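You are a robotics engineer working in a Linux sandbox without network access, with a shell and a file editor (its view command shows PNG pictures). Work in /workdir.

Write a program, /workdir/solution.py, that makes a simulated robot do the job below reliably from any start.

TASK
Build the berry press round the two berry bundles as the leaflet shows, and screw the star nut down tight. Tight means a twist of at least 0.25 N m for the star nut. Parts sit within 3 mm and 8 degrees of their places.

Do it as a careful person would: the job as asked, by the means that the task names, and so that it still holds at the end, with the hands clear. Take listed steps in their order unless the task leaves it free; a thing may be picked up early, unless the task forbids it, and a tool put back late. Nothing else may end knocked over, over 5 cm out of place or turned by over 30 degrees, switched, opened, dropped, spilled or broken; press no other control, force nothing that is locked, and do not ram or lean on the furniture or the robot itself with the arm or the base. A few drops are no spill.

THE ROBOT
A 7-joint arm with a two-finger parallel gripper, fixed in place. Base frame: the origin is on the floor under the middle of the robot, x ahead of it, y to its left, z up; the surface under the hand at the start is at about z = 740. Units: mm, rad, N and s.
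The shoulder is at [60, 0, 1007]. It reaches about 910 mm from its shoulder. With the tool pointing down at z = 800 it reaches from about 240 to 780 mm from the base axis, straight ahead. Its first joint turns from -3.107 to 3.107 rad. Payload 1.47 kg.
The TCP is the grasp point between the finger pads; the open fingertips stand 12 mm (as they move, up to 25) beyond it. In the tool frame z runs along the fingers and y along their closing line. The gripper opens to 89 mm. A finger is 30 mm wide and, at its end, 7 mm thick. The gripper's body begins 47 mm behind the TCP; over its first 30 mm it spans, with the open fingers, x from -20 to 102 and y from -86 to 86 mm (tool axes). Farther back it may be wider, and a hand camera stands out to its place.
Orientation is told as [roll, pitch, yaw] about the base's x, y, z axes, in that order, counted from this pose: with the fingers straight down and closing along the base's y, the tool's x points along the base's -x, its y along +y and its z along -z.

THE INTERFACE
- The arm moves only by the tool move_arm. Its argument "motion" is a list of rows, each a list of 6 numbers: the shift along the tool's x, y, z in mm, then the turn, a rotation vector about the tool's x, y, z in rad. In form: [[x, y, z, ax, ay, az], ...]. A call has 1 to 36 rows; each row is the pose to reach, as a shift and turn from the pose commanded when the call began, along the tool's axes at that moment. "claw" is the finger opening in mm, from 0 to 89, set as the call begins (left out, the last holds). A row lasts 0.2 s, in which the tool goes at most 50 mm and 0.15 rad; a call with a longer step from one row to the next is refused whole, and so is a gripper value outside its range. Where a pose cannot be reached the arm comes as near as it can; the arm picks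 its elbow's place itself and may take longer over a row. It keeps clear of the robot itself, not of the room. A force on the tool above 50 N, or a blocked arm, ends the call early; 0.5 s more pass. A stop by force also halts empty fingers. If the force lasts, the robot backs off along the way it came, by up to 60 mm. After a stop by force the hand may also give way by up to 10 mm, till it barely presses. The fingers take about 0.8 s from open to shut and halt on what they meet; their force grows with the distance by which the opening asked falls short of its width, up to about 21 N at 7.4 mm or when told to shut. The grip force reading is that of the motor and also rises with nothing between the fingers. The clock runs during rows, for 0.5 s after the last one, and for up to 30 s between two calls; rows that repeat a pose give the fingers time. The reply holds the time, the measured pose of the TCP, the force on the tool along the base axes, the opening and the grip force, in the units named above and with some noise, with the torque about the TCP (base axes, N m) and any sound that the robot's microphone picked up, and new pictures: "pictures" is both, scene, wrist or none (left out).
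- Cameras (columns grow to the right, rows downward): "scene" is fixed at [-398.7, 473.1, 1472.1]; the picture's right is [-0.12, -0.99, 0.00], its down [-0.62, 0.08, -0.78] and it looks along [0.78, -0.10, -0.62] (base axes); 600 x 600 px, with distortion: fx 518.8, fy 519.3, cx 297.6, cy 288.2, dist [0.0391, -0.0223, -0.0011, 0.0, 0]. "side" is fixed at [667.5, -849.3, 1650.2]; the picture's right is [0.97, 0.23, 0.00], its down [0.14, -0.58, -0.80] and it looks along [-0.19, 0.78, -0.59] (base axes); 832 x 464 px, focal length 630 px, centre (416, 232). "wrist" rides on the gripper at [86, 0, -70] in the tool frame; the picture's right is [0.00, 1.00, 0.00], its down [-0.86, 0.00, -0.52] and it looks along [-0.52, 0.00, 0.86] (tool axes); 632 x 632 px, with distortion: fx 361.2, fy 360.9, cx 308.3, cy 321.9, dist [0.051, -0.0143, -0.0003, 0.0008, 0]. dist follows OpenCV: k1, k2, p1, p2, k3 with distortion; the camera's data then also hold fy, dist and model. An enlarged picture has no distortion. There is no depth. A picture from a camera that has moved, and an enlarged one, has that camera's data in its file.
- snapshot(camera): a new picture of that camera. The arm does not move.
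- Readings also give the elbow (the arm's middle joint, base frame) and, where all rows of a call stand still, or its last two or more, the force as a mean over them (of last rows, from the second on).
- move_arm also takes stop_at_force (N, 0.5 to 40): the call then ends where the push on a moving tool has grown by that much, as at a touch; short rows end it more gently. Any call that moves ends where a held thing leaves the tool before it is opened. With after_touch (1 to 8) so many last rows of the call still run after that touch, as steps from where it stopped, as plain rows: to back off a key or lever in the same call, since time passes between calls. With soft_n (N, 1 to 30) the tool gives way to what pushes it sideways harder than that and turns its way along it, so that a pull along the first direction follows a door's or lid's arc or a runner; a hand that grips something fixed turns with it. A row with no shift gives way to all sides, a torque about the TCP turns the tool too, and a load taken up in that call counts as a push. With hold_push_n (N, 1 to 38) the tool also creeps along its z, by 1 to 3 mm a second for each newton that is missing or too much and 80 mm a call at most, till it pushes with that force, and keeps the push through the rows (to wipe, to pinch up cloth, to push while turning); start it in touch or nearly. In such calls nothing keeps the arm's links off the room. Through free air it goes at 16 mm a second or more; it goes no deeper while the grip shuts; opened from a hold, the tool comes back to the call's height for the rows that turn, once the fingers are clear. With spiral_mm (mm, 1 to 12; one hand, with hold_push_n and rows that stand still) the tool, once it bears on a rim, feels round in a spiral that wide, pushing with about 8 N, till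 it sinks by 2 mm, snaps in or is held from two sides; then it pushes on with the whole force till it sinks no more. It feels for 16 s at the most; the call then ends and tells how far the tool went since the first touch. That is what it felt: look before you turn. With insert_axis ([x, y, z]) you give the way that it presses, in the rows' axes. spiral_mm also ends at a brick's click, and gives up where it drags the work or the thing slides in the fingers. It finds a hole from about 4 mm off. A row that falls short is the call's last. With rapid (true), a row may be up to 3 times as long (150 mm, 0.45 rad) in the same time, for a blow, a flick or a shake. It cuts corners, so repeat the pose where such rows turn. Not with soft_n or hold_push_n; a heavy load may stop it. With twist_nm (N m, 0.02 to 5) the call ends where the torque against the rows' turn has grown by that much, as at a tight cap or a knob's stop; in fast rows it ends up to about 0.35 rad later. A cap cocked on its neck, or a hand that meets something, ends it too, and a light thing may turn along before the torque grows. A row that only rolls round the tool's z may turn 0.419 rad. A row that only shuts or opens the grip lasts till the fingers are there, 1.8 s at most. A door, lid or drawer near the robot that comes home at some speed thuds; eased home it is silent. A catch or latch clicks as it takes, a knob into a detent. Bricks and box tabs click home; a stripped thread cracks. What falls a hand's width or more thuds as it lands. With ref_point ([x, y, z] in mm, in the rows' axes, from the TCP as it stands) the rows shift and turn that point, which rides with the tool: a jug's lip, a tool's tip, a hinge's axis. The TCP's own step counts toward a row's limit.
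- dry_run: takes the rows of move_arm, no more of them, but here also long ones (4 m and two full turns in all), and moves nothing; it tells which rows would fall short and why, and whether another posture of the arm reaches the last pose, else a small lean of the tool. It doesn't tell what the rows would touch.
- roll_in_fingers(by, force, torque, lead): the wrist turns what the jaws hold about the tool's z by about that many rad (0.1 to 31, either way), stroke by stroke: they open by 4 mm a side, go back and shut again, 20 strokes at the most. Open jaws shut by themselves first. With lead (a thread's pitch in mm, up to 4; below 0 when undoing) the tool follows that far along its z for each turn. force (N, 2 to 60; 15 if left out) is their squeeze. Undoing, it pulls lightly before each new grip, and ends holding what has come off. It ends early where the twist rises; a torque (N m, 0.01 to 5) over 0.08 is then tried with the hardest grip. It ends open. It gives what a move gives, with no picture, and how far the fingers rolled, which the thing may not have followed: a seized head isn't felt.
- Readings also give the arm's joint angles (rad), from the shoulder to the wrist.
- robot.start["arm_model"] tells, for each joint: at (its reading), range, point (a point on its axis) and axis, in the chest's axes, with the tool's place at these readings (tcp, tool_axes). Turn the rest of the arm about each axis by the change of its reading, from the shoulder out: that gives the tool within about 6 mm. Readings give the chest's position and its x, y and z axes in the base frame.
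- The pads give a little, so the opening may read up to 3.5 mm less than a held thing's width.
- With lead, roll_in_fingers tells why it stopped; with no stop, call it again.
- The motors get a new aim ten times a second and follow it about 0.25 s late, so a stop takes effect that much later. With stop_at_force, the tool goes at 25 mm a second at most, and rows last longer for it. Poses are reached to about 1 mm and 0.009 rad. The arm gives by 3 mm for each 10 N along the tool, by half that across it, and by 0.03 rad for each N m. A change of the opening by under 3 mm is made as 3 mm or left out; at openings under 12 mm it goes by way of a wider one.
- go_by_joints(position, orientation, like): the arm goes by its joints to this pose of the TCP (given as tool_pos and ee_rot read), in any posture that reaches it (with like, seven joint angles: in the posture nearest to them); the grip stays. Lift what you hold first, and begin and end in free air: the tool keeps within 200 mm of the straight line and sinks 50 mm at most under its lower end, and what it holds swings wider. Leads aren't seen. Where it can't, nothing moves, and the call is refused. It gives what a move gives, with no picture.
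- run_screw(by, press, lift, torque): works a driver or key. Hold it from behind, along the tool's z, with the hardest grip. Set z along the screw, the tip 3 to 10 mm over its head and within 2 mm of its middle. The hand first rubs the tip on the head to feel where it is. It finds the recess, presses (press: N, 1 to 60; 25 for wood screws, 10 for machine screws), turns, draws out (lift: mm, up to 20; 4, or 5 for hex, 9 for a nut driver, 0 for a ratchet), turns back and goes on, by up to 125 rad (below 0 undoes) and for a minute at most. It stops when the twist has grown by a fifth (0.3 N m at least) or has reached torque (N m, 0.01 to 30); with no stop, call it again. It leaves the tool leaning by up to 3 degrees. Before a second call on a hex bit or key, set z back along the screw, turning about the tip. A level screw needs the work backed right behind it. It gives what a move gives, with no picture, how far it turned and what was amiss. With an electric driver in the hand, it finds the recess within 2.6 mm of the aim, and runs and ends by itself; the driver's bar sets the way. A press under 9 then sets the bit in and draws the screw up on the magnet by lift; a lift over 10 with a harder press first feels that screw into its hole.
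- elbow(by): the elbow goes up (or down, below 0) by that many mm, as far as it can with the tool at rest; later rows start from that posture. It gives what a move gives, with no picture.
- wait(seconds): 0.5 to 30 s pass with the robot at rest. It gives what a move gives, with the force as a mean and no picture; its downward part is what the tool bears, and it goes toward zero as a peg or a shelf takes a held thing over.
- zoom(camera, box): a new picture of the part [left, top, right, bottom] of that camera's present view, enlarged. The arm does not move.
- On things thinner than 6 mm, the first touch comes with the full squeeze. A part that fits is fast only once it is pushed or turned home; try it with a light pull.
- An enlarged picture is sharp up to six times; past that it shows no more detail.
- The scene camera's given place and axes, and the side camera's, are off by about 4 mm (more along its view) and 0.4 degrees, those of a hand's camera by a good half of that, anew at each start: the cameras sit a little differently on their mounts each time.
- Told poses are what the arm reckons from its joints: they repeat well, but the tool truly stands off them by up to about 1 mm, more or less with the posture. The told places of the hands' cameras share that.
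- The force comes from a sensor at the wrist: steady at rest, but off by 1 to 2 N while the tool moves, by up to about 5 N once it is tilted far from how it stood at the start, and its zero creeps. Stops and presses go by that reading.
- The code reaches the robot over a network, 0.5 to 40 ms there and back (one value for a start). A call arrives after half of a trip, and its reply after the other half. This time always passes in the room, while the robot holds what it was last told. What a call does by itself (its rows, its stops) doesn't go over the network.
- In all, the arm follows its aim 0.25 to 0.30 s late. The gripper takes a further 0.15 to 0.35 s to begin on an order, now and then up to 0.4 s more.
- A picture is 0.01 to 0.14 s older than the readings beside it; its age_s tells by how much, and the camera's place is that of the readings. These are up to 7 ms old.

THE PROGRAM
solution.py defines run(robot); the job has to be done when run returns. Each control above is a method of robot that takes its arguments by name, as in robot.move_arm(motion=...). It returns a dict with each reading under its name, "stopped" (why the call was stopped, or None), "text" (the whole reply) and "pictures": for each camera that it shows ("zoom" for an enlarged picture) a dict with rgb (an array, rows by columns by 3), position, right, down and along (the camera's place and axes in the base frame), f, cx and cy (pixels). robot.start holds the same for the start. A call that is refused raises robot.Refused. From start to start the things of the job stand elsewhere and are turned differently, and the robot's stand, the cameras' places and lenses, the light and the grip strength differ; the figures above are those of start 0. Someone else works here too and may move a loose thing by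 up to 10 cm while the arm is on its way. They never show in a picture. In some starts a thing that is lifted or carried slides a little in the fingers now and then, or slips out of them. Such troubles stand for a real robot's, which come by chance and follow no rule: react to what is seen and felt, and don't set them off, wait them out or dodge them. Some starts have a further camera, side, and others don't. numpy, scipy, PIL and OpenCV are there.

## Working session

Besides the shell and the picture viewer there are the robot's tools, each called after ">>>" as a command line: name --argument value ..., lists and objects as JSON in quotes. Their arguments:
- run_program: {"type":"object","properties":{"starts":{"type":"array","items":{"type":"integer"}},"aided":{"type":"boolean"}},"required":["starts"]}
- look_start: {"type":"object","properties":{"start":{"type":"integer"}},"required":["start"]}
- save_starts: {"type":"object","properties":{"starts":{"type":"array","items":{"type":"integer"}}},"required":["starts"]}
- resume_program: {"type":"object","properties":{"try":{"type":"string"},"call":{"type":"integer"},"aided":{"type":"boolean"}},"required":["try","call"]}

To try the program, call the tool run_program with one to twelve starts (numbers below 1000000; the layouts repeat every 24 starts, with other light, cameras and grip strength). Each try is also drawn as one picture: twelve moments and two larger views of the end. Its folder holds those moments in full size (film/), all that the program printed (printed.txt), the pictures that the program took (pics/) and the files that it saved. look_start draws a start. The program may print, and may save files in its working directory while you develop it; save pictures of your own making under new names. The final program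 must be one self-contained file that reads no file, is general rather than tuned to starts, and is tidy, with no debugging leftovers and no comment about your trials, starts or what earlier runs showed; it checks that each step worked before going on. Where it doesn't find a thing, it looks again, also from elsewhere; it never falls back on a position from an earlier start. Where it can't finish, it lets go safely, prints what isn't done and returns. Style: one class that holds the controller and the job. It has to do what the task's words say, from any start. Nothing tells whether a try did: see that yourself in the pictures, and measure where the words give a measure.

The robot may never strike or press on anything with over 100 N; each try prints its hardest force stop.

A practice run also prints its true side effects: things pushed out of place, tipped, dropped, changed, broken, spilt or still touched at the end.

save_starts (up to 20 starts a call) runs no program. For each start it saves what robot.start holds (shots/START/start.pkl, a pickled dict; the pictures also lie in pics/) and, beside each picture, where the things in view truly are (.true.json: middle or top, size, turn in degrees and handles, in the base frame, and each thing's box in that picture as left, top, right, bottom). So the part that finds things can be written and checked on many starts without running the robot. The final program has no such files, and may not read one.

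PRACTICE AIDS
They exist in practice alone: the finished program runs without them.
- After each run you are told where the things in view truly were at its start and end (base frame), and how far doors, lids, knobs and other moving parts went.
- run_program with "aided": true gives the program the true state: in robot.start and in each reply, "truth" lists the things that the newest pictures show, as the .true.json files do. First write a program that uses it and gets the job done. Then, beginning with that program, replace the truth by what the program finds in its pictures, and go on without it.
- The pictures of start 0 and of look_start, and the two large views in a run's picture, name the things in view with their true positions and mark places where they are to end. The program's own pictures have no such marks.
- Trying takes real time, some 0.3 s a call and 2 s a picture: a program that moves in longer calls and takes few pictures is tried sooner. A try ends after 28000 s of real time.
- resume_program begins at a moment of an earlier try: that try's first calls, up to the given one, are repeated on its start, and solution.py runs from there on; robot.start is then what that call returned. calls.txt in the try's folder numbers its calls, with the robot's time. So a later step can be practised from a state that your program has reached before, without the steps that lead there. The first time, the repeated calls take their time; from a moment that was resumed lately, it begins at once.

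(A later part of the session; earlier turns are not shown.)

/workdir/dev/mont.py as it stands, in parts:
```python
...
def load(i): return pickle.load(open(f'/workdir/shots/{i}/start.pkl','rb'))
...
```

View /workdir/dev/t.png

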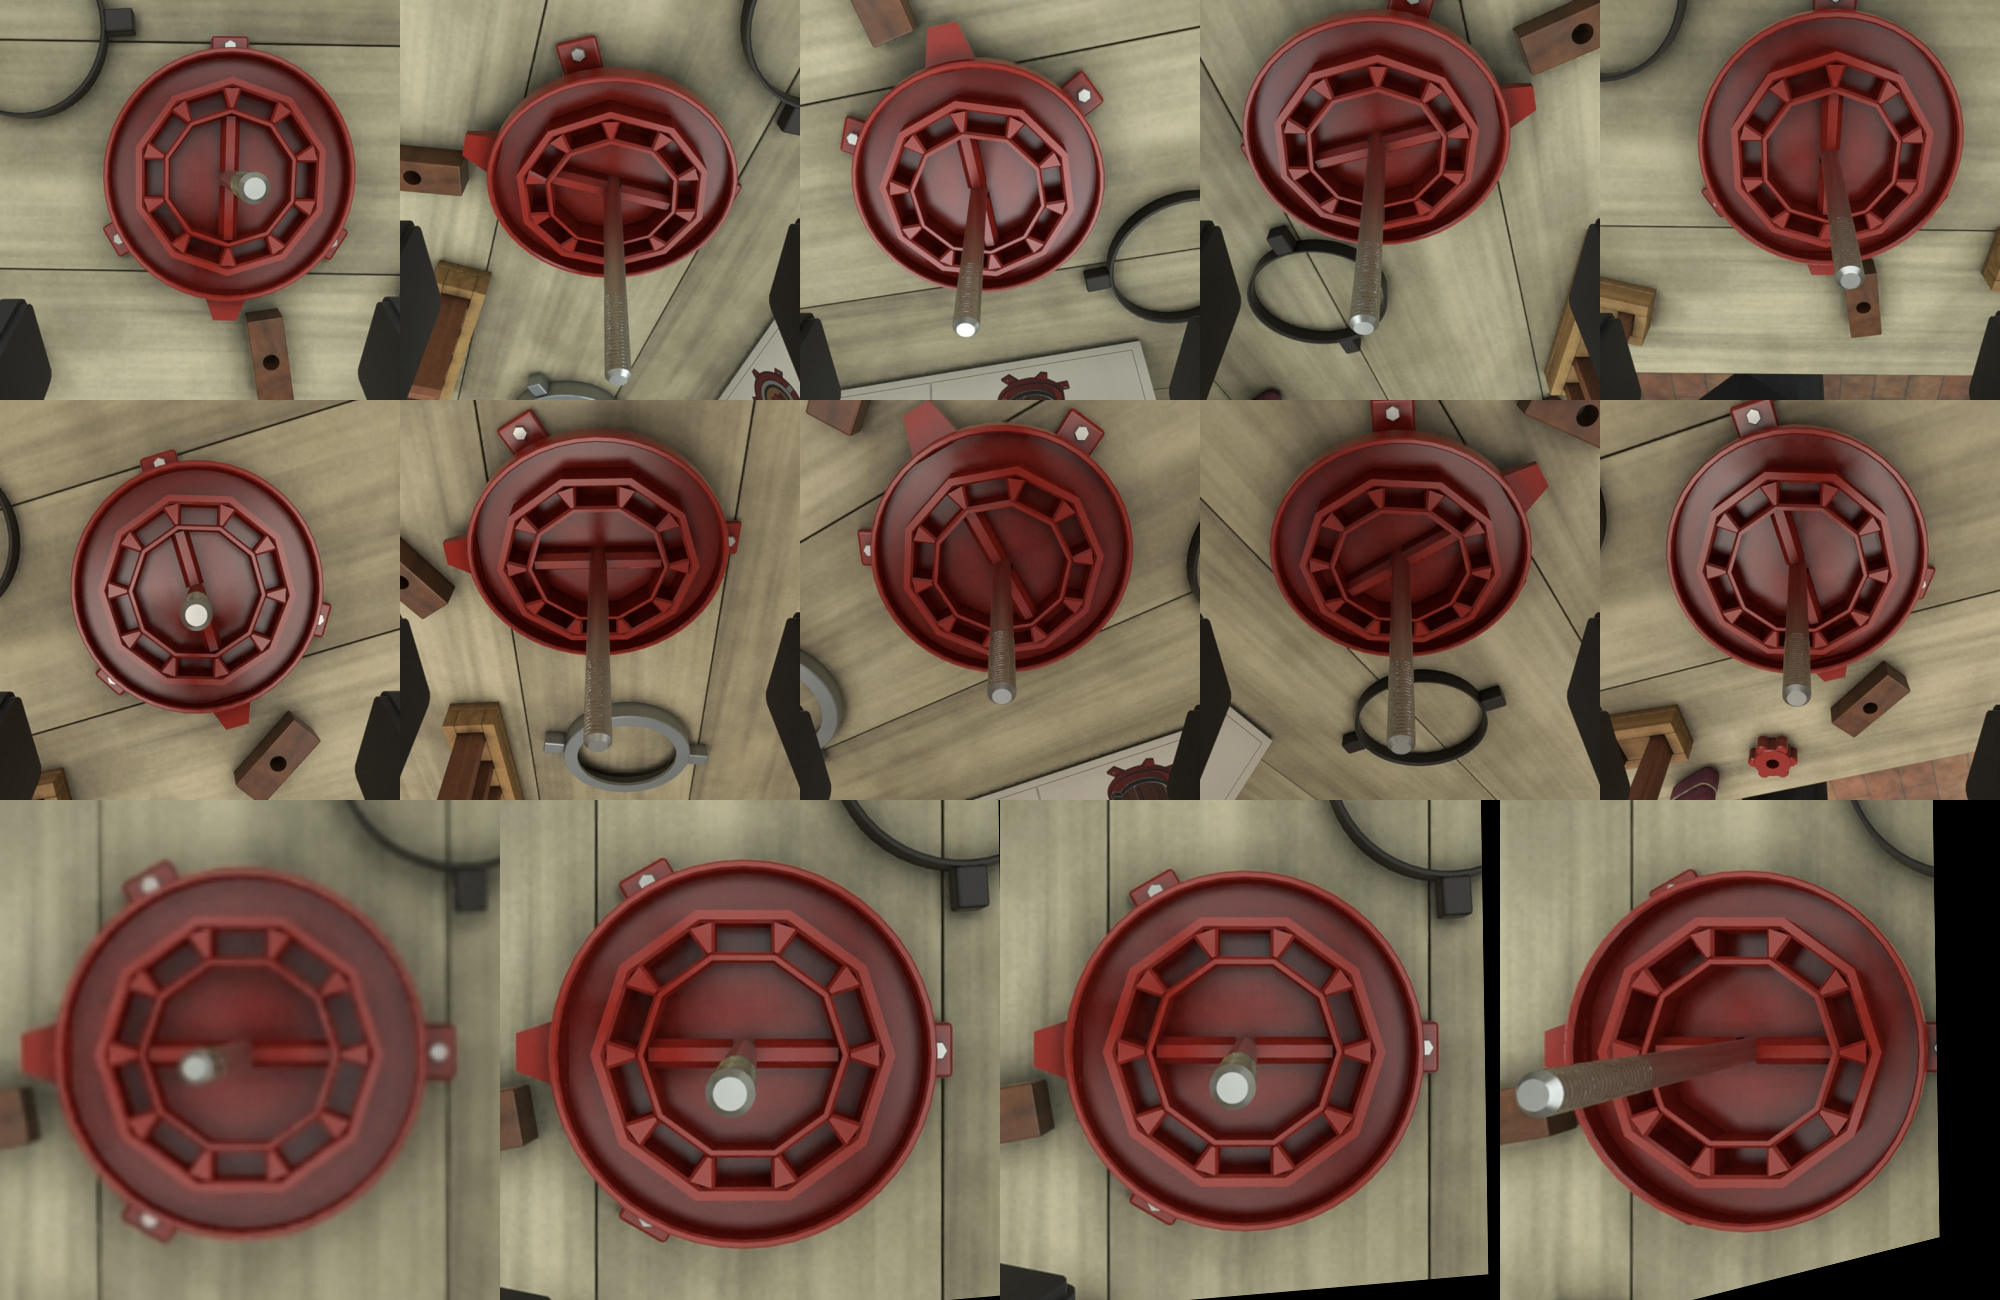

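```bash
cd /workdir; ls dev runs; wc -l dev/*.py solution.py
```

```text
dev:
base.py
c1.py
cal0.pkl
e1.py
geo.py
kin.py
m1.py
m2.py
m3.py
m4.py
m5.py
m6.py
m7.py
m_a.png
m_b.png
mont.py
mount0.pkl
showlog.py
t.png
t2.png
tile.py
vis.py

runs:
003_start0
004_start0
005_start0
006_start0
007_start0
008_start0
009_start0
009_start15
009_start2
009_start5
009_start7
009_start9
   33 dev/base.py
   17 dev/c1.py
   19 dev/e1.py
   25 dev/geo.py
   26 dev/kin.py
   12 dev/m1.py
   10 dev/m2.py
   16 dev/m3.py
   20 dev/m4.py
   38 dev/m5.py
   18 dev/m6.py
   21 dev/m7.py
   11 dev/mont.py
    9 dev/showlog.py
    9 dev/tile.py
  104 dev/vis.py
  111 solution.py
  499 total
```

```bash
cd /workdir; cat dev/base.py dev/kin.py dev/geo.py dev/vis.py
```

```text
import numpy as np, cv2, pickle
from scipy.spatial.transform import Rotation as Rot
R0=np.diag([-1.,1.,-1.])
def rot_of(rpy): return Rot.from_euler('xyz',rpy).as_matrix()@R0
def down(yaw,pitch=0,roll=0): return rot_of([roll,pitch,yaw])
class Arm:
    def __init__(s,robot):
        s.r=robot; s.last=robot.start
        s.p=np.array(robot.start['tool_pos'],float); s.R=rot_of(robot.start['ee_rot'])
        s.log=[]
    def go(s,p,R=None,step=45,astep=0.14,hold=0,**kw):
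        p=np.array(p,float); R=s.R if R is None else R
        while True:
            d=s.R.T@(p-s.p); rv=Rot.from_matrix(s.R.T@R).as_rotvec()
            n=max(1,int(np.ceil(max(np.linalg.norm(d)/step,np.linalg.norm(rv)/astep))))
            m=min(n,36-hold)
            rows=[list(np.r_[d,rv]*k/n) for k in range(1,m+1)]
            rows+= [rows[-1]]*hold
            s.last=s.r.move_arm(motion=[[float(v) for v in r] for r in rows],**kw)
            s.p=s.p+s.R@d*m/n; s.R=s.R@Rot.from_rotvec(rv*m/n).as_matrix()
            if s.last['stopped']:
                print('STOP',s.last['text']); s.p=np.array(s.last['tool_pos'],float); s.R=rot_of(s.last['ee_rot']); return s.last
            if m==n: return s.last
    def snap(s,tag,cam='wrist'):
        r=s.r.snapshot(camera=cam); p=r['pictures'][cam]; s.log.append((tag,p,s.last['tool_pos'],s.last['ee_rot'])); return p
    def zoom(s,tag,box,cam='wrist'):
        r=s.r.zoom(camera=cam,box=[int(v) for v in box]); p=r['pictures']['zoom']; s.log.append((tag,p,s.last['tool_pos'],s.last['ee_rot'])); return p
    def zoom_at(s,tag,P,half_mm):
        C=s.p+s.R@np.array([86,0,-70.]); ax=np.array([[0,1,0],[-.8563,0,-.5164],[-.5164,0,.8563]])@s.R.T
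        q=ax@(np.array(P)-C); u=308+361*q[0]/q[2]; v=322+361*q[1]/q[2]; h=int(max(53,min(315,half_mm*361/q[2])))
        u=int(np.clip(u,h,632-h)); v=int(np.clip(v,h,632-h))
        return s.zoom(tag,[u-h,v-h,u+h,v+h])
    def save(s): pickle.dump(s.log,open('log.pkl','wb'))
class Kin:
    def __init__(s,start):
        m=start['arm_model']; s.o=np.array(start['chest position'],float)
        s.at=np.array(m['at']); s.lim=np.array(m['range']); s.pt=np.array(m['point'],float); s.ax=np.array(m['axis'],float)
        s.ax/=np.linalg.norm(s.ax,axis=1)[:,None]
        s.tcp=np.array(m['tcp'],float); s.Rt=np.array(m['tool_axes'],float).T
    def fk(s,q):
        R=np.eye(3); t=np.zeros(3); A=[]; P=[]
        for k,Rk in enumerate(Rot.from_rotvec(s.ax*(q-s.at)[:,None]).as_matrix()):
            A.append(R@s.ax[k]); P.append(R@s.pt[k]+t+s.o)
            t=t+R@(s.pt[k]-Rk@s.pt[k]); R=R@Rk
        return R@s.tcp+t+s.o,R@s.Rt,np.array(A),np.array(P)
    def ik(s,p,R):
        w=p-247*R[:,2]; az=np.arctan2(w[1],w[0]-60)
        yaw=np.arctan2(R[0,1]*-1,R[1,1])
        q=np.array([az,0.3,0,1.6,0,1.3,(az-yaw)%(2*np.pi)-np.pi])
        free=[0,1,3,4,5,6]
        for _ in range(60):
            pp,RR,A,P=s.fk(q)
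            e=np.r_[p-pp,300*Rot.from_matrix(R@RR.T).as_rotvec()]
            if np.abs(e).max()<0.05: break
            J=np.vstack([np.cross(A,pp-P).T,300*A.T])[:,free]
            d=np.linalg.solve(J.T@J+100*np.eye(6),J.T@e); q[free]+=d*min(1,0.4/np.abs(d).max())
        q[6]=(q[6]+np.pi)%(2*np.pi)-np.pi
        return q,np.abs(e).max()
def rpy_of(R): return Rot.from_matrix(R@R0).as_euler('xyz')
import numpy as np, cv2, pickle
def axes(p): return np.array([p['right'],p['down'],p['along']],float)
def project(p,P):
    q=(np.asarray(P,float)-p['position'])@axes(p).T
    x=q[...,0]/q[...,2]; y=q[...,1]/q[...,2]
    if 'dist' in p:
        k1,k2,p1,p2,k3=p['dist']; r2=x*x+y*y; k=1+k1*r2+k2*r2*r2+k3*r2**3
        x,y=x*k+2*p1*x*y+p2*(r2+2*x*x), y*k+p1*(r2+2*y*y)+2*p2*x*y
    return np.stack([p['f']*x+p['cx'],p.get('fy',p['f'])*y+p['cy']],-1)
def ray(p,uv):
    uv=np.asarray(uv,float); x=(uv[...,0]-p['cx'])/p['f']; y=(uv[...,1]-p['cy'])/p.get('fy',p['f'])
    if 'dist' in p:
        k1,k2,p1,p2,k3=p['dist']; x0,y0=x,y
        for _ in range(8):
            r2=x*x+y*y; k=1+k1*r2+k2*r2*r2+k3*r2**3
            x,y=(x0-2*p1*x*y-p2*(r2+2*x*x))/k,(y0-p1*(r2+2*y*y)-2*p2*x*y)/k
    return np.stack([x,y,np.ones_like(x)],-1)@axes(p)
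def onz(p,uv,z):
    d=ray(p,uv); return p['position']+d*((z-p['position'][2])/d[...,2])[...,None]
def ortho(p,c,z,half,res,yaw=0):
    g=np.arange(-half,half,res); X,Y=np.meshgrid(g,-g)
    cs,sn=np.cos(yaw),np.sin(yaw)
    P=np.stack([c[0]+cs*X-sn*Y,c[1]+sn*X+cs*Y,np.full_like(X,z,dtype=float)],-1)
    uv=project(p,P).astype(np.float32)
    return cv2.remap(p['rgb'],uv[...,0],uv[...,1],cv2.INTER_LINEAR)
import numpy as np, cv2, pickle
from scipy.spatial.transform import Rotation as Rot
from geo import project, ray, onz, ortho, axes

def rz(a):
    c,s=np.cos(a),np.sin(a); return np.array([[c,-s,0],[s,c,0],[0,0,1.]])
def lathe(profile,n=48,at=(0,0),phase=0.0):
    a=phase+np.arange(n)*2*np.pi/n
    return np.array([np.c_[at[0]+r*np.cos(a),at[1]+r*np.sin(a),np.full(n,z)] for r,z in profile])
def prism(outline,profile,turn=0.0):
    o=np.array(outline,float); t=np.roll(o,-1,0)-o; t/=np.linalg.norm(t,axis=1)[:,None]
    n=np.c_[-t[:,1],t[:,0]]; m=n+np.roll(n,1,0); m/=(m*n).sum(1)[:,None]
    rings=[np.c_[o+i*m,np.full(len(o),z)] for i,z in profile]
    rings=[np.tile(rings[0].mean(0),(len(o),1))]+rings+[np.tile(rings[-1].mean(0),(len(o),1))]
    return np.array(rings)@rz(turn).T
def rect(x0,x1,y0,y1): return [(x0,y0),(x1,y0),(x1,y1),(x0,y1)]
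def box(x0,x1,y0,y1,z0,z1,turn=0.0): return prism(rect(x0,x1,y0,y1),[(0,z0),(0,z1)],turn)
def solid(*lofts):
    tris,edges=[],[]
    for g in lofts:
        h=np.roll(g,-1,1)
        n=np.cross(h[1:]-g[:-1],g[1:]-h[:-1]); n/=np.linalg.norm(n,axis=2,keepdims=True)+1e-12
        tris+=[np.stack([g[:-1],h[:-1],h[1:],n],2).reshape(-1,4,3),np.stack([g[:-1],h[1:],g[1:],n],2).reshape(-1,4,3)]
        edges+=[np.stack([g[1:-1],h[1:-1],n[:-1],n[1:]],2).reshape(-1,4,3),np.stack([g[:-1],g[1:],n,np.roll(n,1,1)],2).reshape(-1,4,3)]
    return dict(tris=np.concatenate(tris),edges=np.concatenate(edges))
def moved(mesh,R,t):
    out={}
    for k,c in (('tris',3),('edges',2)):
        out[k]=mesh[k]@R.T; out[k][:,:c]+=t
    return out
def hidden(eye,P,tris,slack=0.4):
    tris=tris[((eye-tris[:,0])*tris[:,3]).sum(1)>0]
    a,b,c=(tris[:,k]-eye for k in range(3)); D=(P-eye).T
    inside=(np.cross(a,b)@D<0)&(np.cross(b,c)@D<0)&(np.cross(c,a)@D<0)
    i,j=np.nonzero(inside)
    s=(a[i]*tris[i,3]).sum(1)/(D.T[j]*tris[i,3]).sum(1)
    out=np.zeros(len(P),bool); out[j[(1-s)*np.linalg.norm(D.T[j],axis=1)>slack]]=True
    return out
def visible_edges(mesh,eye,gap,blockers=None):
    E=mesh['edges']; a,b,n1,n2=(E[:,k] for k in range(4))
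    f1=((eye-a)*n1).sum(1)>0; f2=((eye-a)*n2).sum(1)>0
    L=np.linalg.norm(b-a,axis=1)
    idx=np.nonzero(((f1!=f2)|(f1&((n1*n2).sum(1)<0.93)))&(L>0.2))[0]
    cnt=np.maximum(1,np.round(L[idx]/gap)).astype(int)
    e=np.repeat(idx,cnt); fr=(np.arange(cnt.sum())-np.repeat(np.cumsum(cnt)-cnt,cnt)+0.5)/np.repeat(cnt,cnt)
    P=a[e]+(b-a)[e]*fr[:,None]
    ok=~hidden(eye,P,mesh['tris'] if blockers is None else np.concatenate([mesh['tris'],blockers]))
    e,fr=e[ok],fr[ok]
    return e,fr,P[ok],(b-a)[e]/L[e,None]
def profiles(view,P,T,reach):
    if 'tone' not in view: view['tone']=cv2.GaussianBlur(np.log(view['rgb'].astype(np.float32)+20),(0,0),0.8)
    uv=project(view,P); t=project(view,P+0.1*T)-uv; t/=np.linalg.norm(t,axis=1)[:,None]+1e-9
    n=np.c_[-t[:,1],t[:,0]]; k=np.arange(-reach-1,reach+2)
    h,w=view['rgb'].shape[:2]
    ok=(uv[:,0]>3)&(uv[:,0]<w-4)&(uv[:,1]>3)&(uv[:,1]<h-4)
    s=0
    for side in (-2,0,2):
        q=(uv[:,None]+side*t[:,None]+k[None,:,None]*n[:,None]).astype(np.float32)
        s=s+cv2.remap(view['tone'],q[...,0],q[...,1],cv2.INTER_LINEAR,borderMode=cv2.BORDER_REPLICATE)/3
    g=np.linalg.norm(s[:,2:]-s[:,:-2],axis=2)/2
    return uv,n,g,ok
def peaks(g,sigma):
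    r=g.shape[1]//2; c=g[:,1:-1]; k=np.arange(-r+1,r)
    top=(c>=g[:,:-2])&(c>g[:,2:])
    sc=np.where(top,np.minimum(c,0.15)**0.7*np.exp(-0.5*(k/np.reshape(sigma,(-1,1)))**2),0)
    j=sc.argmax(1); i=np.arange(len(g)); a,b,d=g[i,j],g[i,j+1],g[i,j+2]
    off=k[j]+np.clip(0.5*(a-d)/np.minimum(a-2*b+d,-1e-9),-.5,.5)
    return off,np.where(sc[i,j]>0,b,0)
def remount(p,d):
    A=axes(p); q=dict(p); q['position']=p['position']+d[:3]@A
    B=Rot.from_rotvec(d[3:]).as_matrix().T@A; q['right'],q['down'],q['along']=B
    return q
def multifit(views,build,x0,prior,sigmas=(2,1.2,0.7,0.4,0.3,0.25),gap=2.0,verbose=True):
    """build(x)->(mesh in world, list of per-view mount 6-vectors)"""
    x=np.array(x0,float); x0=x.copy(); prior=np.array(prior,float)
    for sg in sigmas:
        mesh,ds=build(x); obs=[]
        for p,d in zip(views,ds):
            v=remount(p,d); e,fr,P,T=visible_edges(mesh,v['position'],gap)
            scale=v['f']/((P-v['position'])@v['along'])
            uv,n,g,ok=profiles(v,P,T,int(3*sg*scale.mean())+3); p['tone']=v['tone']
            off,st=peaks(g,np.maximum(sg*scale,1.0)); ok&=st>0.008
            obs.append((e[ok],fr[ok],(uv+n*off[:,None])[ok],n[ok],scale[ok],np.minimum(st[ok]/0.04,1)))
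        def res(x):
            mesh,ds=build(x); out=[]
            for p,d,(e,fr,uv,n,scale,w) in zip(views,ds,obs):
                E=mesh['edges'][e]; P=E[:,0]+(E[:,1]-E[:,0])*fr[:,None]
                out.append(((project(remount(p,d),P)-uv)*n).sum(1)/scale)
            return np.concatenate(out)
        w0=np.concatenate([o[5] for o in obs]); r=res(x)
        J=np.array([(res(x+h*np.eye(len(x))[k])-r)/h for k,h in enumerate(np.minimum(prior*0.01,0.01))]).T
        dx=np.zeros(len(x))
        for it in range(8):
            rr=r+J@dx; w=w0/(1+(rr/(0.5*sg))**2)/0.5**2
            dx=-np.linalg.solve((J.T*w)@J+np.diag(1/prior**2),(J.T*w)@r+(x-x0)/prior**2)
        x+=dx; rr=r+J@dx
        if verbose: print(sg,len(r),'med',np.median(np.abs(rr)).round(3))
    return x
def overlay(v,mesh,gap=1.0,k=1):
    im=np.ascontiguousarray(v['rgb'][:,:,::-1]); im=cv2.resize(im,None,fx=k,fy=k,interpolation=cv2.INTER_CUBIC)
    e,fr,P,T=visible_edges(mesh,v['position'],gap)
    for u,w in (project(v,P)+.5)*k-.5:
        if 0<=u<im.shape[1]-1 and 0<=w<im.shape[0]-1: im[int(round(w)),int(round(u))]=(0,255,0)
    return im
```

```bash
cd /workdir; cat dev/m5.py dev/c1.py solution.py dev/tile.py dev/showlog.py
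```

```text
import sys; sys.path.insert(0,'dev')
from vis import *
np.set_printoptions(suppress=True,linewidth=200)
L=pickle.load(open('runs/006_start0/log.pkl','rb')); M=pickle.load(open('runs/007_start0/log.pkl','rb'))
c18=np.cos(np.pi/10); out=[]
def run(name,views,g,shape,d=None,sig=(1.5,1,.7,.5,.4,.3,.25),show=(0,1)):
    names=list(g); x0=[g[k][0] for k in names]; pr=[g[k][1] for k in names]; n=len(names)
    def build(x):
        p=dict(zip(names,x)); m=moved(shape(**{k:v for k,v in p.items() if k not in('x','y','yaw','z')}),rz(p['yaw']),[p['x'],p['y'],p.get('z',0)])
        return m,([x[n:n+6]]*len(views) if d is None else [d+np.r_[x[n+2*i:n+2*i+2],0,0,0,0] for i in range(len(views))])
    ex=[2,2,.01,.005,.005,.005] if d is None else [.15]*(2*len(views))
    x=multifit(views,build,x0+[0]*len(ex),pr+ex,sigmas=sig,verbose=False,gap=1.5)
    print(name,{k:round(float(v),2) for k,v in zip(names,x)},'yaw deg',np.degrees(x[2]).round(2),x[n:].round(3))
    m,ds=build(x)
    for i in show: out.append(overlay(remount(views[i],ds[i]),m,gap=0.7))
    return x
def base(zt,zs,ztr,Rt,Rti,zrib,wrib,wrib2,zf,hc):
    wedges=[prism([(47.4,-.2),(59.8,-4.25),(59.8,4.25),(47.4,.2)],[(-1.5,zf),(-1.5,zt-hc),(0,zt)],k*np.pi/5) for k in range(10)]
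    return solid(lathe([(64/c18,zf),(64/c18,zt),(60/c18,zt),(58.5/c18,zt-hc),(58.5/c18,zf)],10),lathe([(45.5/c18,zf),(45.5/c18,zt-hc),(44/c18,zt),(42/c18,zt),(40.5/c18,zt-hc),(40.5/c18,zf)],10),
       lathe([(6,zf),(6,zs-2),(4,zs),(0,zs)],24),lathe([(Rt,760),(Rt,ztr),(Rti,ztr),(Rti,zf),(0,zf)],48),prism(rect(-46,46,-wrib,wrib),[(0,zf),(0,zrib-3),(wrib-wrib2,zrib)]),*wedges)
x=run('base',[L[i][1] for i in (1,2,4,5,7,8,10,11)],dict(x=(445.6,2),y=(375.1,2),yaw=(np.pi/4,.1),zt=(782.9,2),zs=(911.3,2),ztr=(775,3),Rt=(88,2),Rti=(85,2),zrib=(773,3),wrib=(6,1),wrib2=(3,1),zf=(761,3),hc=(3,1)),base,sig=(1,.7,.5,.4,.3,.25),show=(0,3))
d=x[-6:]; pickle.dump(d,open('dev/mount0.pkl','wb'))
def nut(h,R,ch,rh,rl,Rl,hl):
    return solid(lathe([(R,0),(R,h-ch),(R-ch,h),(rh,h),(rh,0)],32),*[lathe([(rl,h-hl-12),(rl,h-hl-ch),(rl-ch,h-hl),(0,h-hl)],12,at=(Rl*np.cos(k*np.pi/3),Rl*np.sin(k*np.pi/3))) for k in range(6)])
run('nut',[L[i][1] for i in (12,13,14,15)],dict(x=(504.5,3),y=(72,3),yaw=(np.radians(-50+5),.3),z=(740,.01),h=(16,3),R=(17,2),ch=(.8,.3),rh=(6,1),rl=(5,1),Rl=(17.5,1),hl=(1,1)),nut,d,sig=(3,2,1.5,1,.7,.5,.4,.3,.25,.2),show=(0,3))
def plate(h,hd,R,rb,rh,ch): return solid(lathe([(R,0),(R,hd-ch),(R-ch,hd),(rb,hd),(rb,h-ch),(rb-ch,h),(rh,h),(rh,0)],48))
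run('plate',[L[i][1] for i in (16,17,18,19)],dict(x=(710,3),y=(-74,3),yaw=(0,.01),z=(740,.01),h=(40,2),hd=(12,3),R=(43.5,2),rb=(17,2),rh=(7,1),ch=(.8,.3)),plate,d,sig=(3,2,1.5,1,.7,.5,.4,.3,.25,.2))
def hoop(h,R,Ri,hl,wl,Rl): return solid(lathe([(R,0),(R,h),(Ri,h),(Ri,h-3),(60.5,h-3.01),(60.5,0)],64),box(R-.2,Rl,-wl,wl,0,hl),box(-Rl,.2-R,-wl,wl,0,hl))
run('top',[M[0][1],M[1][1],L[20][1],L[23][1],L[25][1]],dict(x=(734,3),y=(162,3),yaw=(np.radians(175),.1),z=(740,.01),h=(17,2),R=(63.5,1),Ri=(51,2),hl=(14,2),wl=(7,1),Rl=(84,1)),hoop,d)
def hoop2(h,R,Ri,hl,wl,Rl): return solid(lathe([(R,0),(R,h),(Ri,h),(Ri,0)],64),box(R-.2,Rl,-wl,wl,0,hl),box(-Rl,.2-R,-wl,wl,0,hl))
run('black',[M[12][1],M[13][1]],dict(x=(412,3),y=(558,3),yaw=(np.radians(-41),.1),z=(740,.01),h=(14,2),R=(63.5,1),Ri=(60.5,2),hl=(14,2),wl=(7,1),Rl=(84,1)),hoop2,d)
def block(h,l,w,rh): return solid(box(-l,l,-w,w,0,h),lathe([(rh,h+.01),(rh-.01,h+.02),(rh-.01,h)],24))
run('block',[M[i][1] for i in (9,10,11)],dict(x=(372,3),y=(250,3),yaw=(np.radians(55),.1),z=(740,.01),h=(22,2),l=(35,1),w=(14,1),rh=(7,1)),block,d,show=(1,))
def rack(h,ci,ch,hr,l,w,pitch): return solid(box(-l,l,-w,w,0,hr),*[prism(rect(k*pitch-6,k*pitch+6,-12,12),[(0,8),(0,h-ch),(ci,h)]) for k in range(-2,3)])
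run('rack',[M[i][1] for i in range(2,9)],dict(x=(172,3),y=(460,3),yaw=(np.radians(-61),.1),z=(740,.01),h=(108,2),ci=(2.5,1),ch=(4,2),hr=(26,5),l=(106,5),w=(22,3),pitch=(44,1)),rack,d,sig=(3,2,1.5,1,.7,.5,.4,.3,.25,.2),show=(3,4,6))
cv2.imwrite('dev/t.png',np.vstack([np.hstack(out[k:k+3]) for k in (0,3)]))
out+=[out[0]*0]*3
cv2.imwrite('dev/t2.png',np.vstack([np.hstack(out[k:k+4]) for k in (6,10)]))
import sys; sys.path.insert(0,'dev')
from vis import *
import json
np.set_printoptions(suppress=True,linewidth=200,precision=2)
def find_base(p):
    im=cv2.GaussianBlur(p['rgb'].astype(np.float32),(0,0),1.0)+4
    red=np.log(im[...,0]/im[...,1]); bl=np.log(im[...,2]/im[...,1])
    m=((red>0.75)&(bl<0.2)&(bl>-0.35)).astype(np.uint8)
    g=np.arange(-900,900,4.); X,Y=np.meshgrid(g,g); P=np.stack([X+60,Y,X*0+770],-1)
    uv=project(p,P).astype(np.float32); top=cv2.remap(m.astype(np.float32),uv[...,0],uv[...,1],1)*((P-p['position'])@p['along']>100)
    k=np.hypot(*np.mgrid[-32:33,-32:33])*4; K=np.where(k<87,1.,np.where(k<125,-.5,0))/(k<87).sum()
    s=cv2.filter2D(top,-1,K); i=np.unravel_index(s.argmax(),s.shape)
    return P[i][:2],s.max()
if __name__=='__main__':
  for i in range(40):
    s=pickle.load(open(f'shots/{i}/start.pkl','rb')); c,q=find_base(s['pictures']['scene']); c2,q2=find_base(s['pictures']['side'])
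    print(i,c,round(q,2),c2,round(q2,2),round(np.hypot(c[0]-60,c[1])),round(np.degrees(np.arctan2(c[1],c[0]-60))))
import numpy as np, cv2, pickle
from scipy.spatial.transform import Rotation as Rot
R0=np.diag([-1.,1.,-1.])
def rot_of(rpy): return Rot.from_euler('xyz',rpy).as_matrix()@R0
def down(yaw,pitch=0,roll=0): return rot_of([roll,pitch,yaw])
class Arm:
    def __init__(s,robot):
        s.r=robot; s.last=robot.start
        s.p=np.array(robot.start['tool_pos'],float); s.R=rot_of(robot.start['ee_rot'])
        s.log=[]
    def go(s,p,R=None,step=45,astep=0.14,hold=0,**kw):
        p=np.array(p,float); R=s.R if R is None else R
        while True:
            d=s.R.T@(p-s.p); rv=Rot.from_matrix(s.R.T@R).as_rotvec()
            n=max(1,int(np.ceil(max(np.linalg.norm(d)/step,np.linalg.norm(rv)/astep))))
            m=min(n,36-hold)
            rows=[list(np.r_[d,rv]*k/n) for k in range(1,m+1)]
            rows+= [rows[-1]]*hold
            s.last=s.r.move_arm(motion=[[float(v) for v in r] for r in rows],**kw)
            s.p=s.p+s.R@d*m/n; s.R=s.R@Rot.from_rotvec(rv*m/n).as_matrix()
            if s.last['stopped']:
                print('STOP',s.last['text']); s.p=np.array(s.last['tool_pos'],float); s.R=rot_of(s.last['ee_rot']); return s.last
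            if m==n: return s.last
    def snap(s,tag,cam='wrist'):
        r=s.r.snapshot(camera=cam); p=r['pictures'][cam]; s.log.append((tag,p,s.last['tool_pos'],s.last['ee_rot'])); return p
    def zoom(s,tag,box,cam='wrist'):
        r=s.r.zoom(camera=cam,box=[int(v) for v in box]); p=r['pictures']['zoom']; s.log.append((tag,p,s.last['tool_pos'],s.last['ee_rot'])); return p
    def zoom_at(s,tag,P,half_mm):
        C=s.p+s.R@np.array([86,0,-70.]); ax=np.array([[0,1,0],[-.8563,0,-.5164],[-.5164,0,.8563]])@s.R.T
        q=ax@(np.array(P)-C); u=308+361*q[0]/q[2]; v=322+361*q[1]/q[2]; h=int(max(53,min(315,half_mm*361/q[2])))
        u=int(np.clip(u,h,632-h)); v=int(np.clip(v,h,632-h))
        return s.zoom(tag,[u-h,v-h,u+h,v+h])
    def save(s): pickle.dump(s.log,open('log.pkl','wb'))
class Kin:
    def __init__(s,start):
        m=start['arm_model']; s.o=np.array(start['chest position'],float)
        s.at=np.array(m['at']); s.lim=np.array(m['range']); s.pt=np.array(m['point'],float); s.ax=np.array(m['axis'],float)
        s.ax/=np.linalg.norm(s.ax,axis=1)[:,None]
        s.tcp=np.array(m['tcp'],float); s.Rt=np.array(m['tool_axes'],float).T
    def fk(s,q):
        R=np.eye(3); t=np.zeros(3); A=[]; P=[]
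        for k,Rk in enumerate(Rot.from_rotvec(s.ax*(q-s.at)[:,None]).as_matrix()):
            A.append(R@s.ax[k]); P.append(R@s.pt[k]+t+s.o)
            t=t+R@(s.pt[k]-Rk@s.pt[k]); R=R@Rk
        return R@s.tcp+t+s.o,R@s.Rt,np.array(A),np.array(P)
    def ik(s,p,R):
        w=p-247*R[:,2]; az=np.arctan2(w[1],w[0]-60)
        yaw=np.arctan2(R[0,1]*-1,R[1,1])
        q=np.array([az,0.3,0,1.6,0,1.3,(az-yaw)%(2*np.pi)-np.pi])
        free=[0,1,3,4,5,6]
        for _ in range(60):
            pp,RR,A,P=s.fk(q)
            e=np.r_[p-pp,300*Rot.from_matrix(R@RR.T).as_rotvec()]
            if np.abs(e).max()<0.05: break
            J=np.vstack([np.cross(A,pp-P).T,300*A.T])[:,free]
            d=np.linalg.solve(J.T@J+100*np.eye(6),J.T@e); q[free]+=d*min(1,0.4/np.abs(d).max())
        q[6]=(q[6]+np.pi)%(2*np.pi)-np.pi
        return q,np.abs(e).max()
def rpy_of(R): return Rot.from_matrix(R@R0).as_euler('xyz')
def axes(p): return np.array([p['right'],p['down'],p['along']],float)
def project(p,P):
    q=(np.asarray(P,float)-p['position'])@axes(p).T
    x=q[...,0]/q[...,2]; y=q[...,1]/q[...,2]
    if 'dist' in p:
        k1,k2,p1,p2,k3=p['dist']; r2=x*x+y*y; k=1+k1*r2+k2*r2*r2+k3*r2**3
        x,y=x*k+2*p1*x*y+p2*(r2+2*x*x), y*k+p1*(r2+2*y*y)+2*p2*x*y
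    return np.stack([p['f']*x+p['cx'],p.get('fy',p['f'])*y+p['cy']],-1)
def ray(p,uv):
    uv=np.asarray(uv,float); x=(uv[...,0]-p['cx'])/p['f']; y=(uv[...,1]-p['cy'])/p.get('fy',p['f'])
    if 'dist' in p:
        k1,k2,p1,p2,k3=p['dist']; x0,y0=x,y
        for _ in range(8):
            r2=x*x+y*y; k=1+k1*r2+k2*r2*r2+k3*r2**3
            x,y=(x0-2*p1*x*y-p2*(r2+2*x*x))/k,(y0-p1*(r2+2*y*y)-2*p2*x*y)/k
    return np.stack([x,y,np.ones_like(x)],-1)@axes(p)
def onz(p,uv,z):
    d=ray(p,uv); return p['position']+d*((z-p['position'][2])/d[...,2])[...,None]
def ortho(p,c,z,half,res,yaw=0):
    g=np.arange(-half,half,res); X,Y=np.meshgrid(g,-g)
    cs,sn=np.cos(yaw),np.sin(yaw)
    P=np.stack([c[0]+cs*X-sn*Y,c[1]+sn*X+cs*Y,np.full_like(X,z,dtype=float)],-1)
    uv=project(p,P).astype(np.float32)
    return cv2.remap(p['rgb'],uv[...,0],uv[...,1],cv2.INTER_LINEAR)
def find_base(p):
    im=cv2.GaussianBlur(p['rgb'].astype(np.float32),(0,0),1.0)+4
    red=np.log(im[...,0]/im[...,1]); bl=np.log(im[...,2]/im[...,1])
    m=((red>0.75)&(bl<0.2)&(bl>-0.35)).astype(np.uint8)
    g=np.arange(-900,900,4.); X,Y=np.meshgrid(g,g); P=np.stack([X+60,Y,X*0+770],-1)
    uv=project(p,P).astype(np.float32); top=cv2.remap(m.astype(np.float32),uv[...,0],uv[...,1],1)*((P-p['position'])@p['along']>100)
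    k=np.hypot(*np.mgrid[-32:33,-32:33])*4; K=np.where(k<87,1.,np.where(k<125,-.5,0))/(k<87).sum()
    s=cv2.filter2D(top,-1,K); i=np.unravel_index(s.argmax(),s.shape)
    return P[i][:2],s.max()
def run(robot):
    a=Arm(robot); K=Kin(robot.start)
    def jump(p,R):
        q,e=K.ik(np.array(p,float),R)
        try: a.last=robot.go_by_joints(position=[float(v) for v in p],orientation=[float(v) for v in rpy_of(R)],like=[float(v) for v in q])
        except robot.Refused as ex: print('REFUSED',ex,q.round(2),e); return False
        a.p=np.array(p,float); a.R=R
        return True
    c,_=find_base(robot.start['pictures']['scene']); az=np.arctan2(c[1],c[0]-60)
    def cam(C,yaw,pitch):
        R=down(yaw,pitch); return jump(np.array(C,float)-R@[86,0,-70],R)
    for da in (-.6,.6,0):
        b=az+da
        if cam([60+600*np.cos(b),600*np.sin(b),1300],b-np.pi,0.5425): a.snap('survey')
    B=np.r_[c,790]
    for dy,back,h,pitch in ((-np.pi,20,1060,0.4),(-1.3,170,1020,0),(-0.2,120,1050,0),(-5,170,1020,0),(-np.pi,120,1050,0)):
        y=az+dy; f=np.array([np.cos(y),np.sin(y),0]); C=B-f*back; C[2]=h
        if cam(C,y,pitch): a.zoom_at('cal',B+[0,0,20],125)
    a.save()
import sys,cv2,numpy as np
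out=sys.argv[1]; cols=int(sys.argv[2]); size=int(sys.argv[3]); ims=[]
for f in sys.argv[4:]:
    im=cv2.imread(f); h,w=im.shape[:2]; k=size/max(h,w)
    im=cv2.resize(im,(int(w*k),int(h*k)),interpolation=cv2.INTER_AREA if k<1 else cv2.INTER_CUBIC)
    c=np.zeros((size,size,3),np.uint8); c[:im.shape[0],:im.shape[1]]=im
    cv2.putText(c,f.split('/')[-1][:24],(4,16),0,0.5,(0,255,255),1); ims.append(c)
while len(ims)%cols: ims.append(np.zeros((size,size,3),np.uint8))
cv2.imwrite(out,np.vstack([np.hstack(ims[k:k+cols]) for k in range(0,len(ims),cols)]))
import sys,pickle,cv2,numpy as np
L=pickle.load(open(sys.argv[1],'rb')); idx=eval(sys.argv[2]); cols=int(sys.argv[3]); size=int(sys.argv[4]) if len(sys.argv)>4 else 632
ims=[]
for i in idx:
    im=L[i][1]['rgb'][:,:,::-1].copy(); im=cv2.resize(im,(size,size),interpolation=cv2.INTER_AREA)
    cv2.putText(im,f'{i} {L[i][0]}',(4,18),0,0.6,(0,255,255),2); ims.append(im)
while len(ims)%cols: ims.append(np.zeros((size,size,3),np.uint8))
cv2.imwrite('/workdir/dev/t.png',np.vstack([np.hstack(ims[k:k+cols]) for k in range(0,len(ims),cols)]))
print(len(L))
```

View /workdir/start0/pics/000_scene.png

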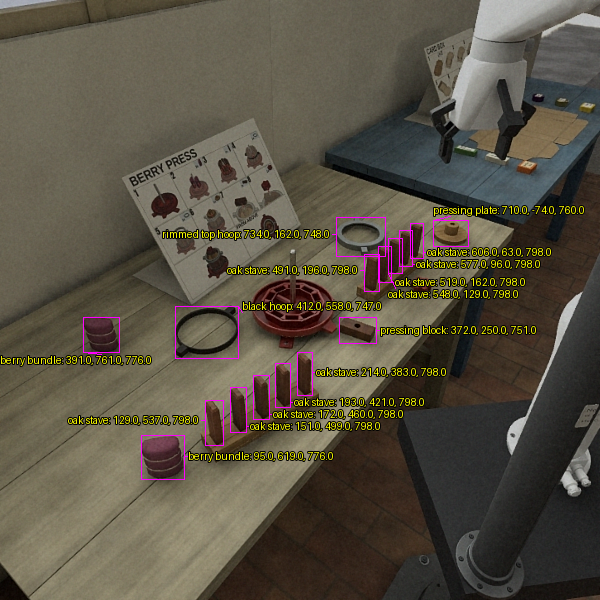

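```bash
cd /workdir; python -c "
import pickle,cv2,numpy as np
ims=[]
for s in (0,5):
    L=pickle.load(open(f'runs/009_start{s}/log.pkl','rb'))
    ims.append(np.hstack([L[i][1]['rgb'][:,:,::-1] for i in (1,2,0)]))
cv2.imwrite('dev/t.png',np.vstack(ims))
"; cat shots/0/pics/000_scene.true.json | head -c 1500; ls shots/0 shots/0/pics runs/009_start0
```

```text
{"time_s": 0.0, "things": [{"name": "berry bundle", "centre": [391.0, 761.0, 776.0], "size": [30.0, 56.0, 72.0], "yaw": 166.0, "tilt": 0, "foot_top_z": [740.0, 812.0], "box": [83, 317, 119, 352]}, {"name": "berry bundle", "centre": [95.0, 619.0, 776.0], "size": [30.0, 56.0, 72.0], "yaw": -177.0, "tilt": 0, "foot_top_z": [740.0, 812.0], "box": [141, 435, 184, 479]}, {"name": "oak stave", "centre": [129.0, 537.0, 798.0], "size": [12.0, 24.0, 100.0], "yaw": -61.0, "tilt": 0, "foot_top_z": [748.0, 848.0], "box": [205, 400, 223, 445]}, {"name": "oak stave", "centre": [151.0, 499.0, 798.0], "size": [12.0, 24.0, 100.0], "yaw": -61.0, "tilt": 0, "foot_top_z": [748.0, 848.0], "box": [230, 387, 246, 432]}, {"name": "oak stave", "centre": [172.0, 460.0, 798.0], "size": [12.0, 24.0, 100.0], "yaw": -61.0, "tilt": 0, "foot_top_z": [748.0, 848.0], "box": [253, 375, 269, 419]}, {"name": "oak stave", "centre": [193.0, 421.0, 798.0], "size": [12.0, 24.0, 100.0], "yaw": -61.0, "tilt": 0, "foot_top_z": [748.0, 848.0], "box": [275, 363, 290, 407]}, {"name": "oak stave", "centre": [214.0, 383.0, 798.0], "size": [12.0, 24.0, 100.0], "yaw": -61.0, "tilt": 0, "foot_top_z": [748.0, 848.0], "box": [297, 352, 312, 395]}, {"name": "oak stave", "centre": [491.0, 196.0, 798.0], "size": [12.0, 24.0, 100.0], "yaw": -49.0, "tilt": 0, "foot_top_z": [748.0, 848.0], "box": [364, 254, 379, 291]}, {"name": "oak stave", "centre": [519.0, 162.0, 798.0],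 "size": [12.0, 24.0, 100.0], "yaw": -49.0, "tilt": 0, "foot_topruns/009_start0:
calls.txt
film
film.png
log.pkl
pics
printed.txt
solution.py

shots/0:
pics
start.pkl

shots/0/pics:
000_scene.json
000_scene.png
000_scene.true.json
000_side.json
000_side.png
000_side.true.json
000_wrist.json
000_wrist.png
000_wrist.true.json
```

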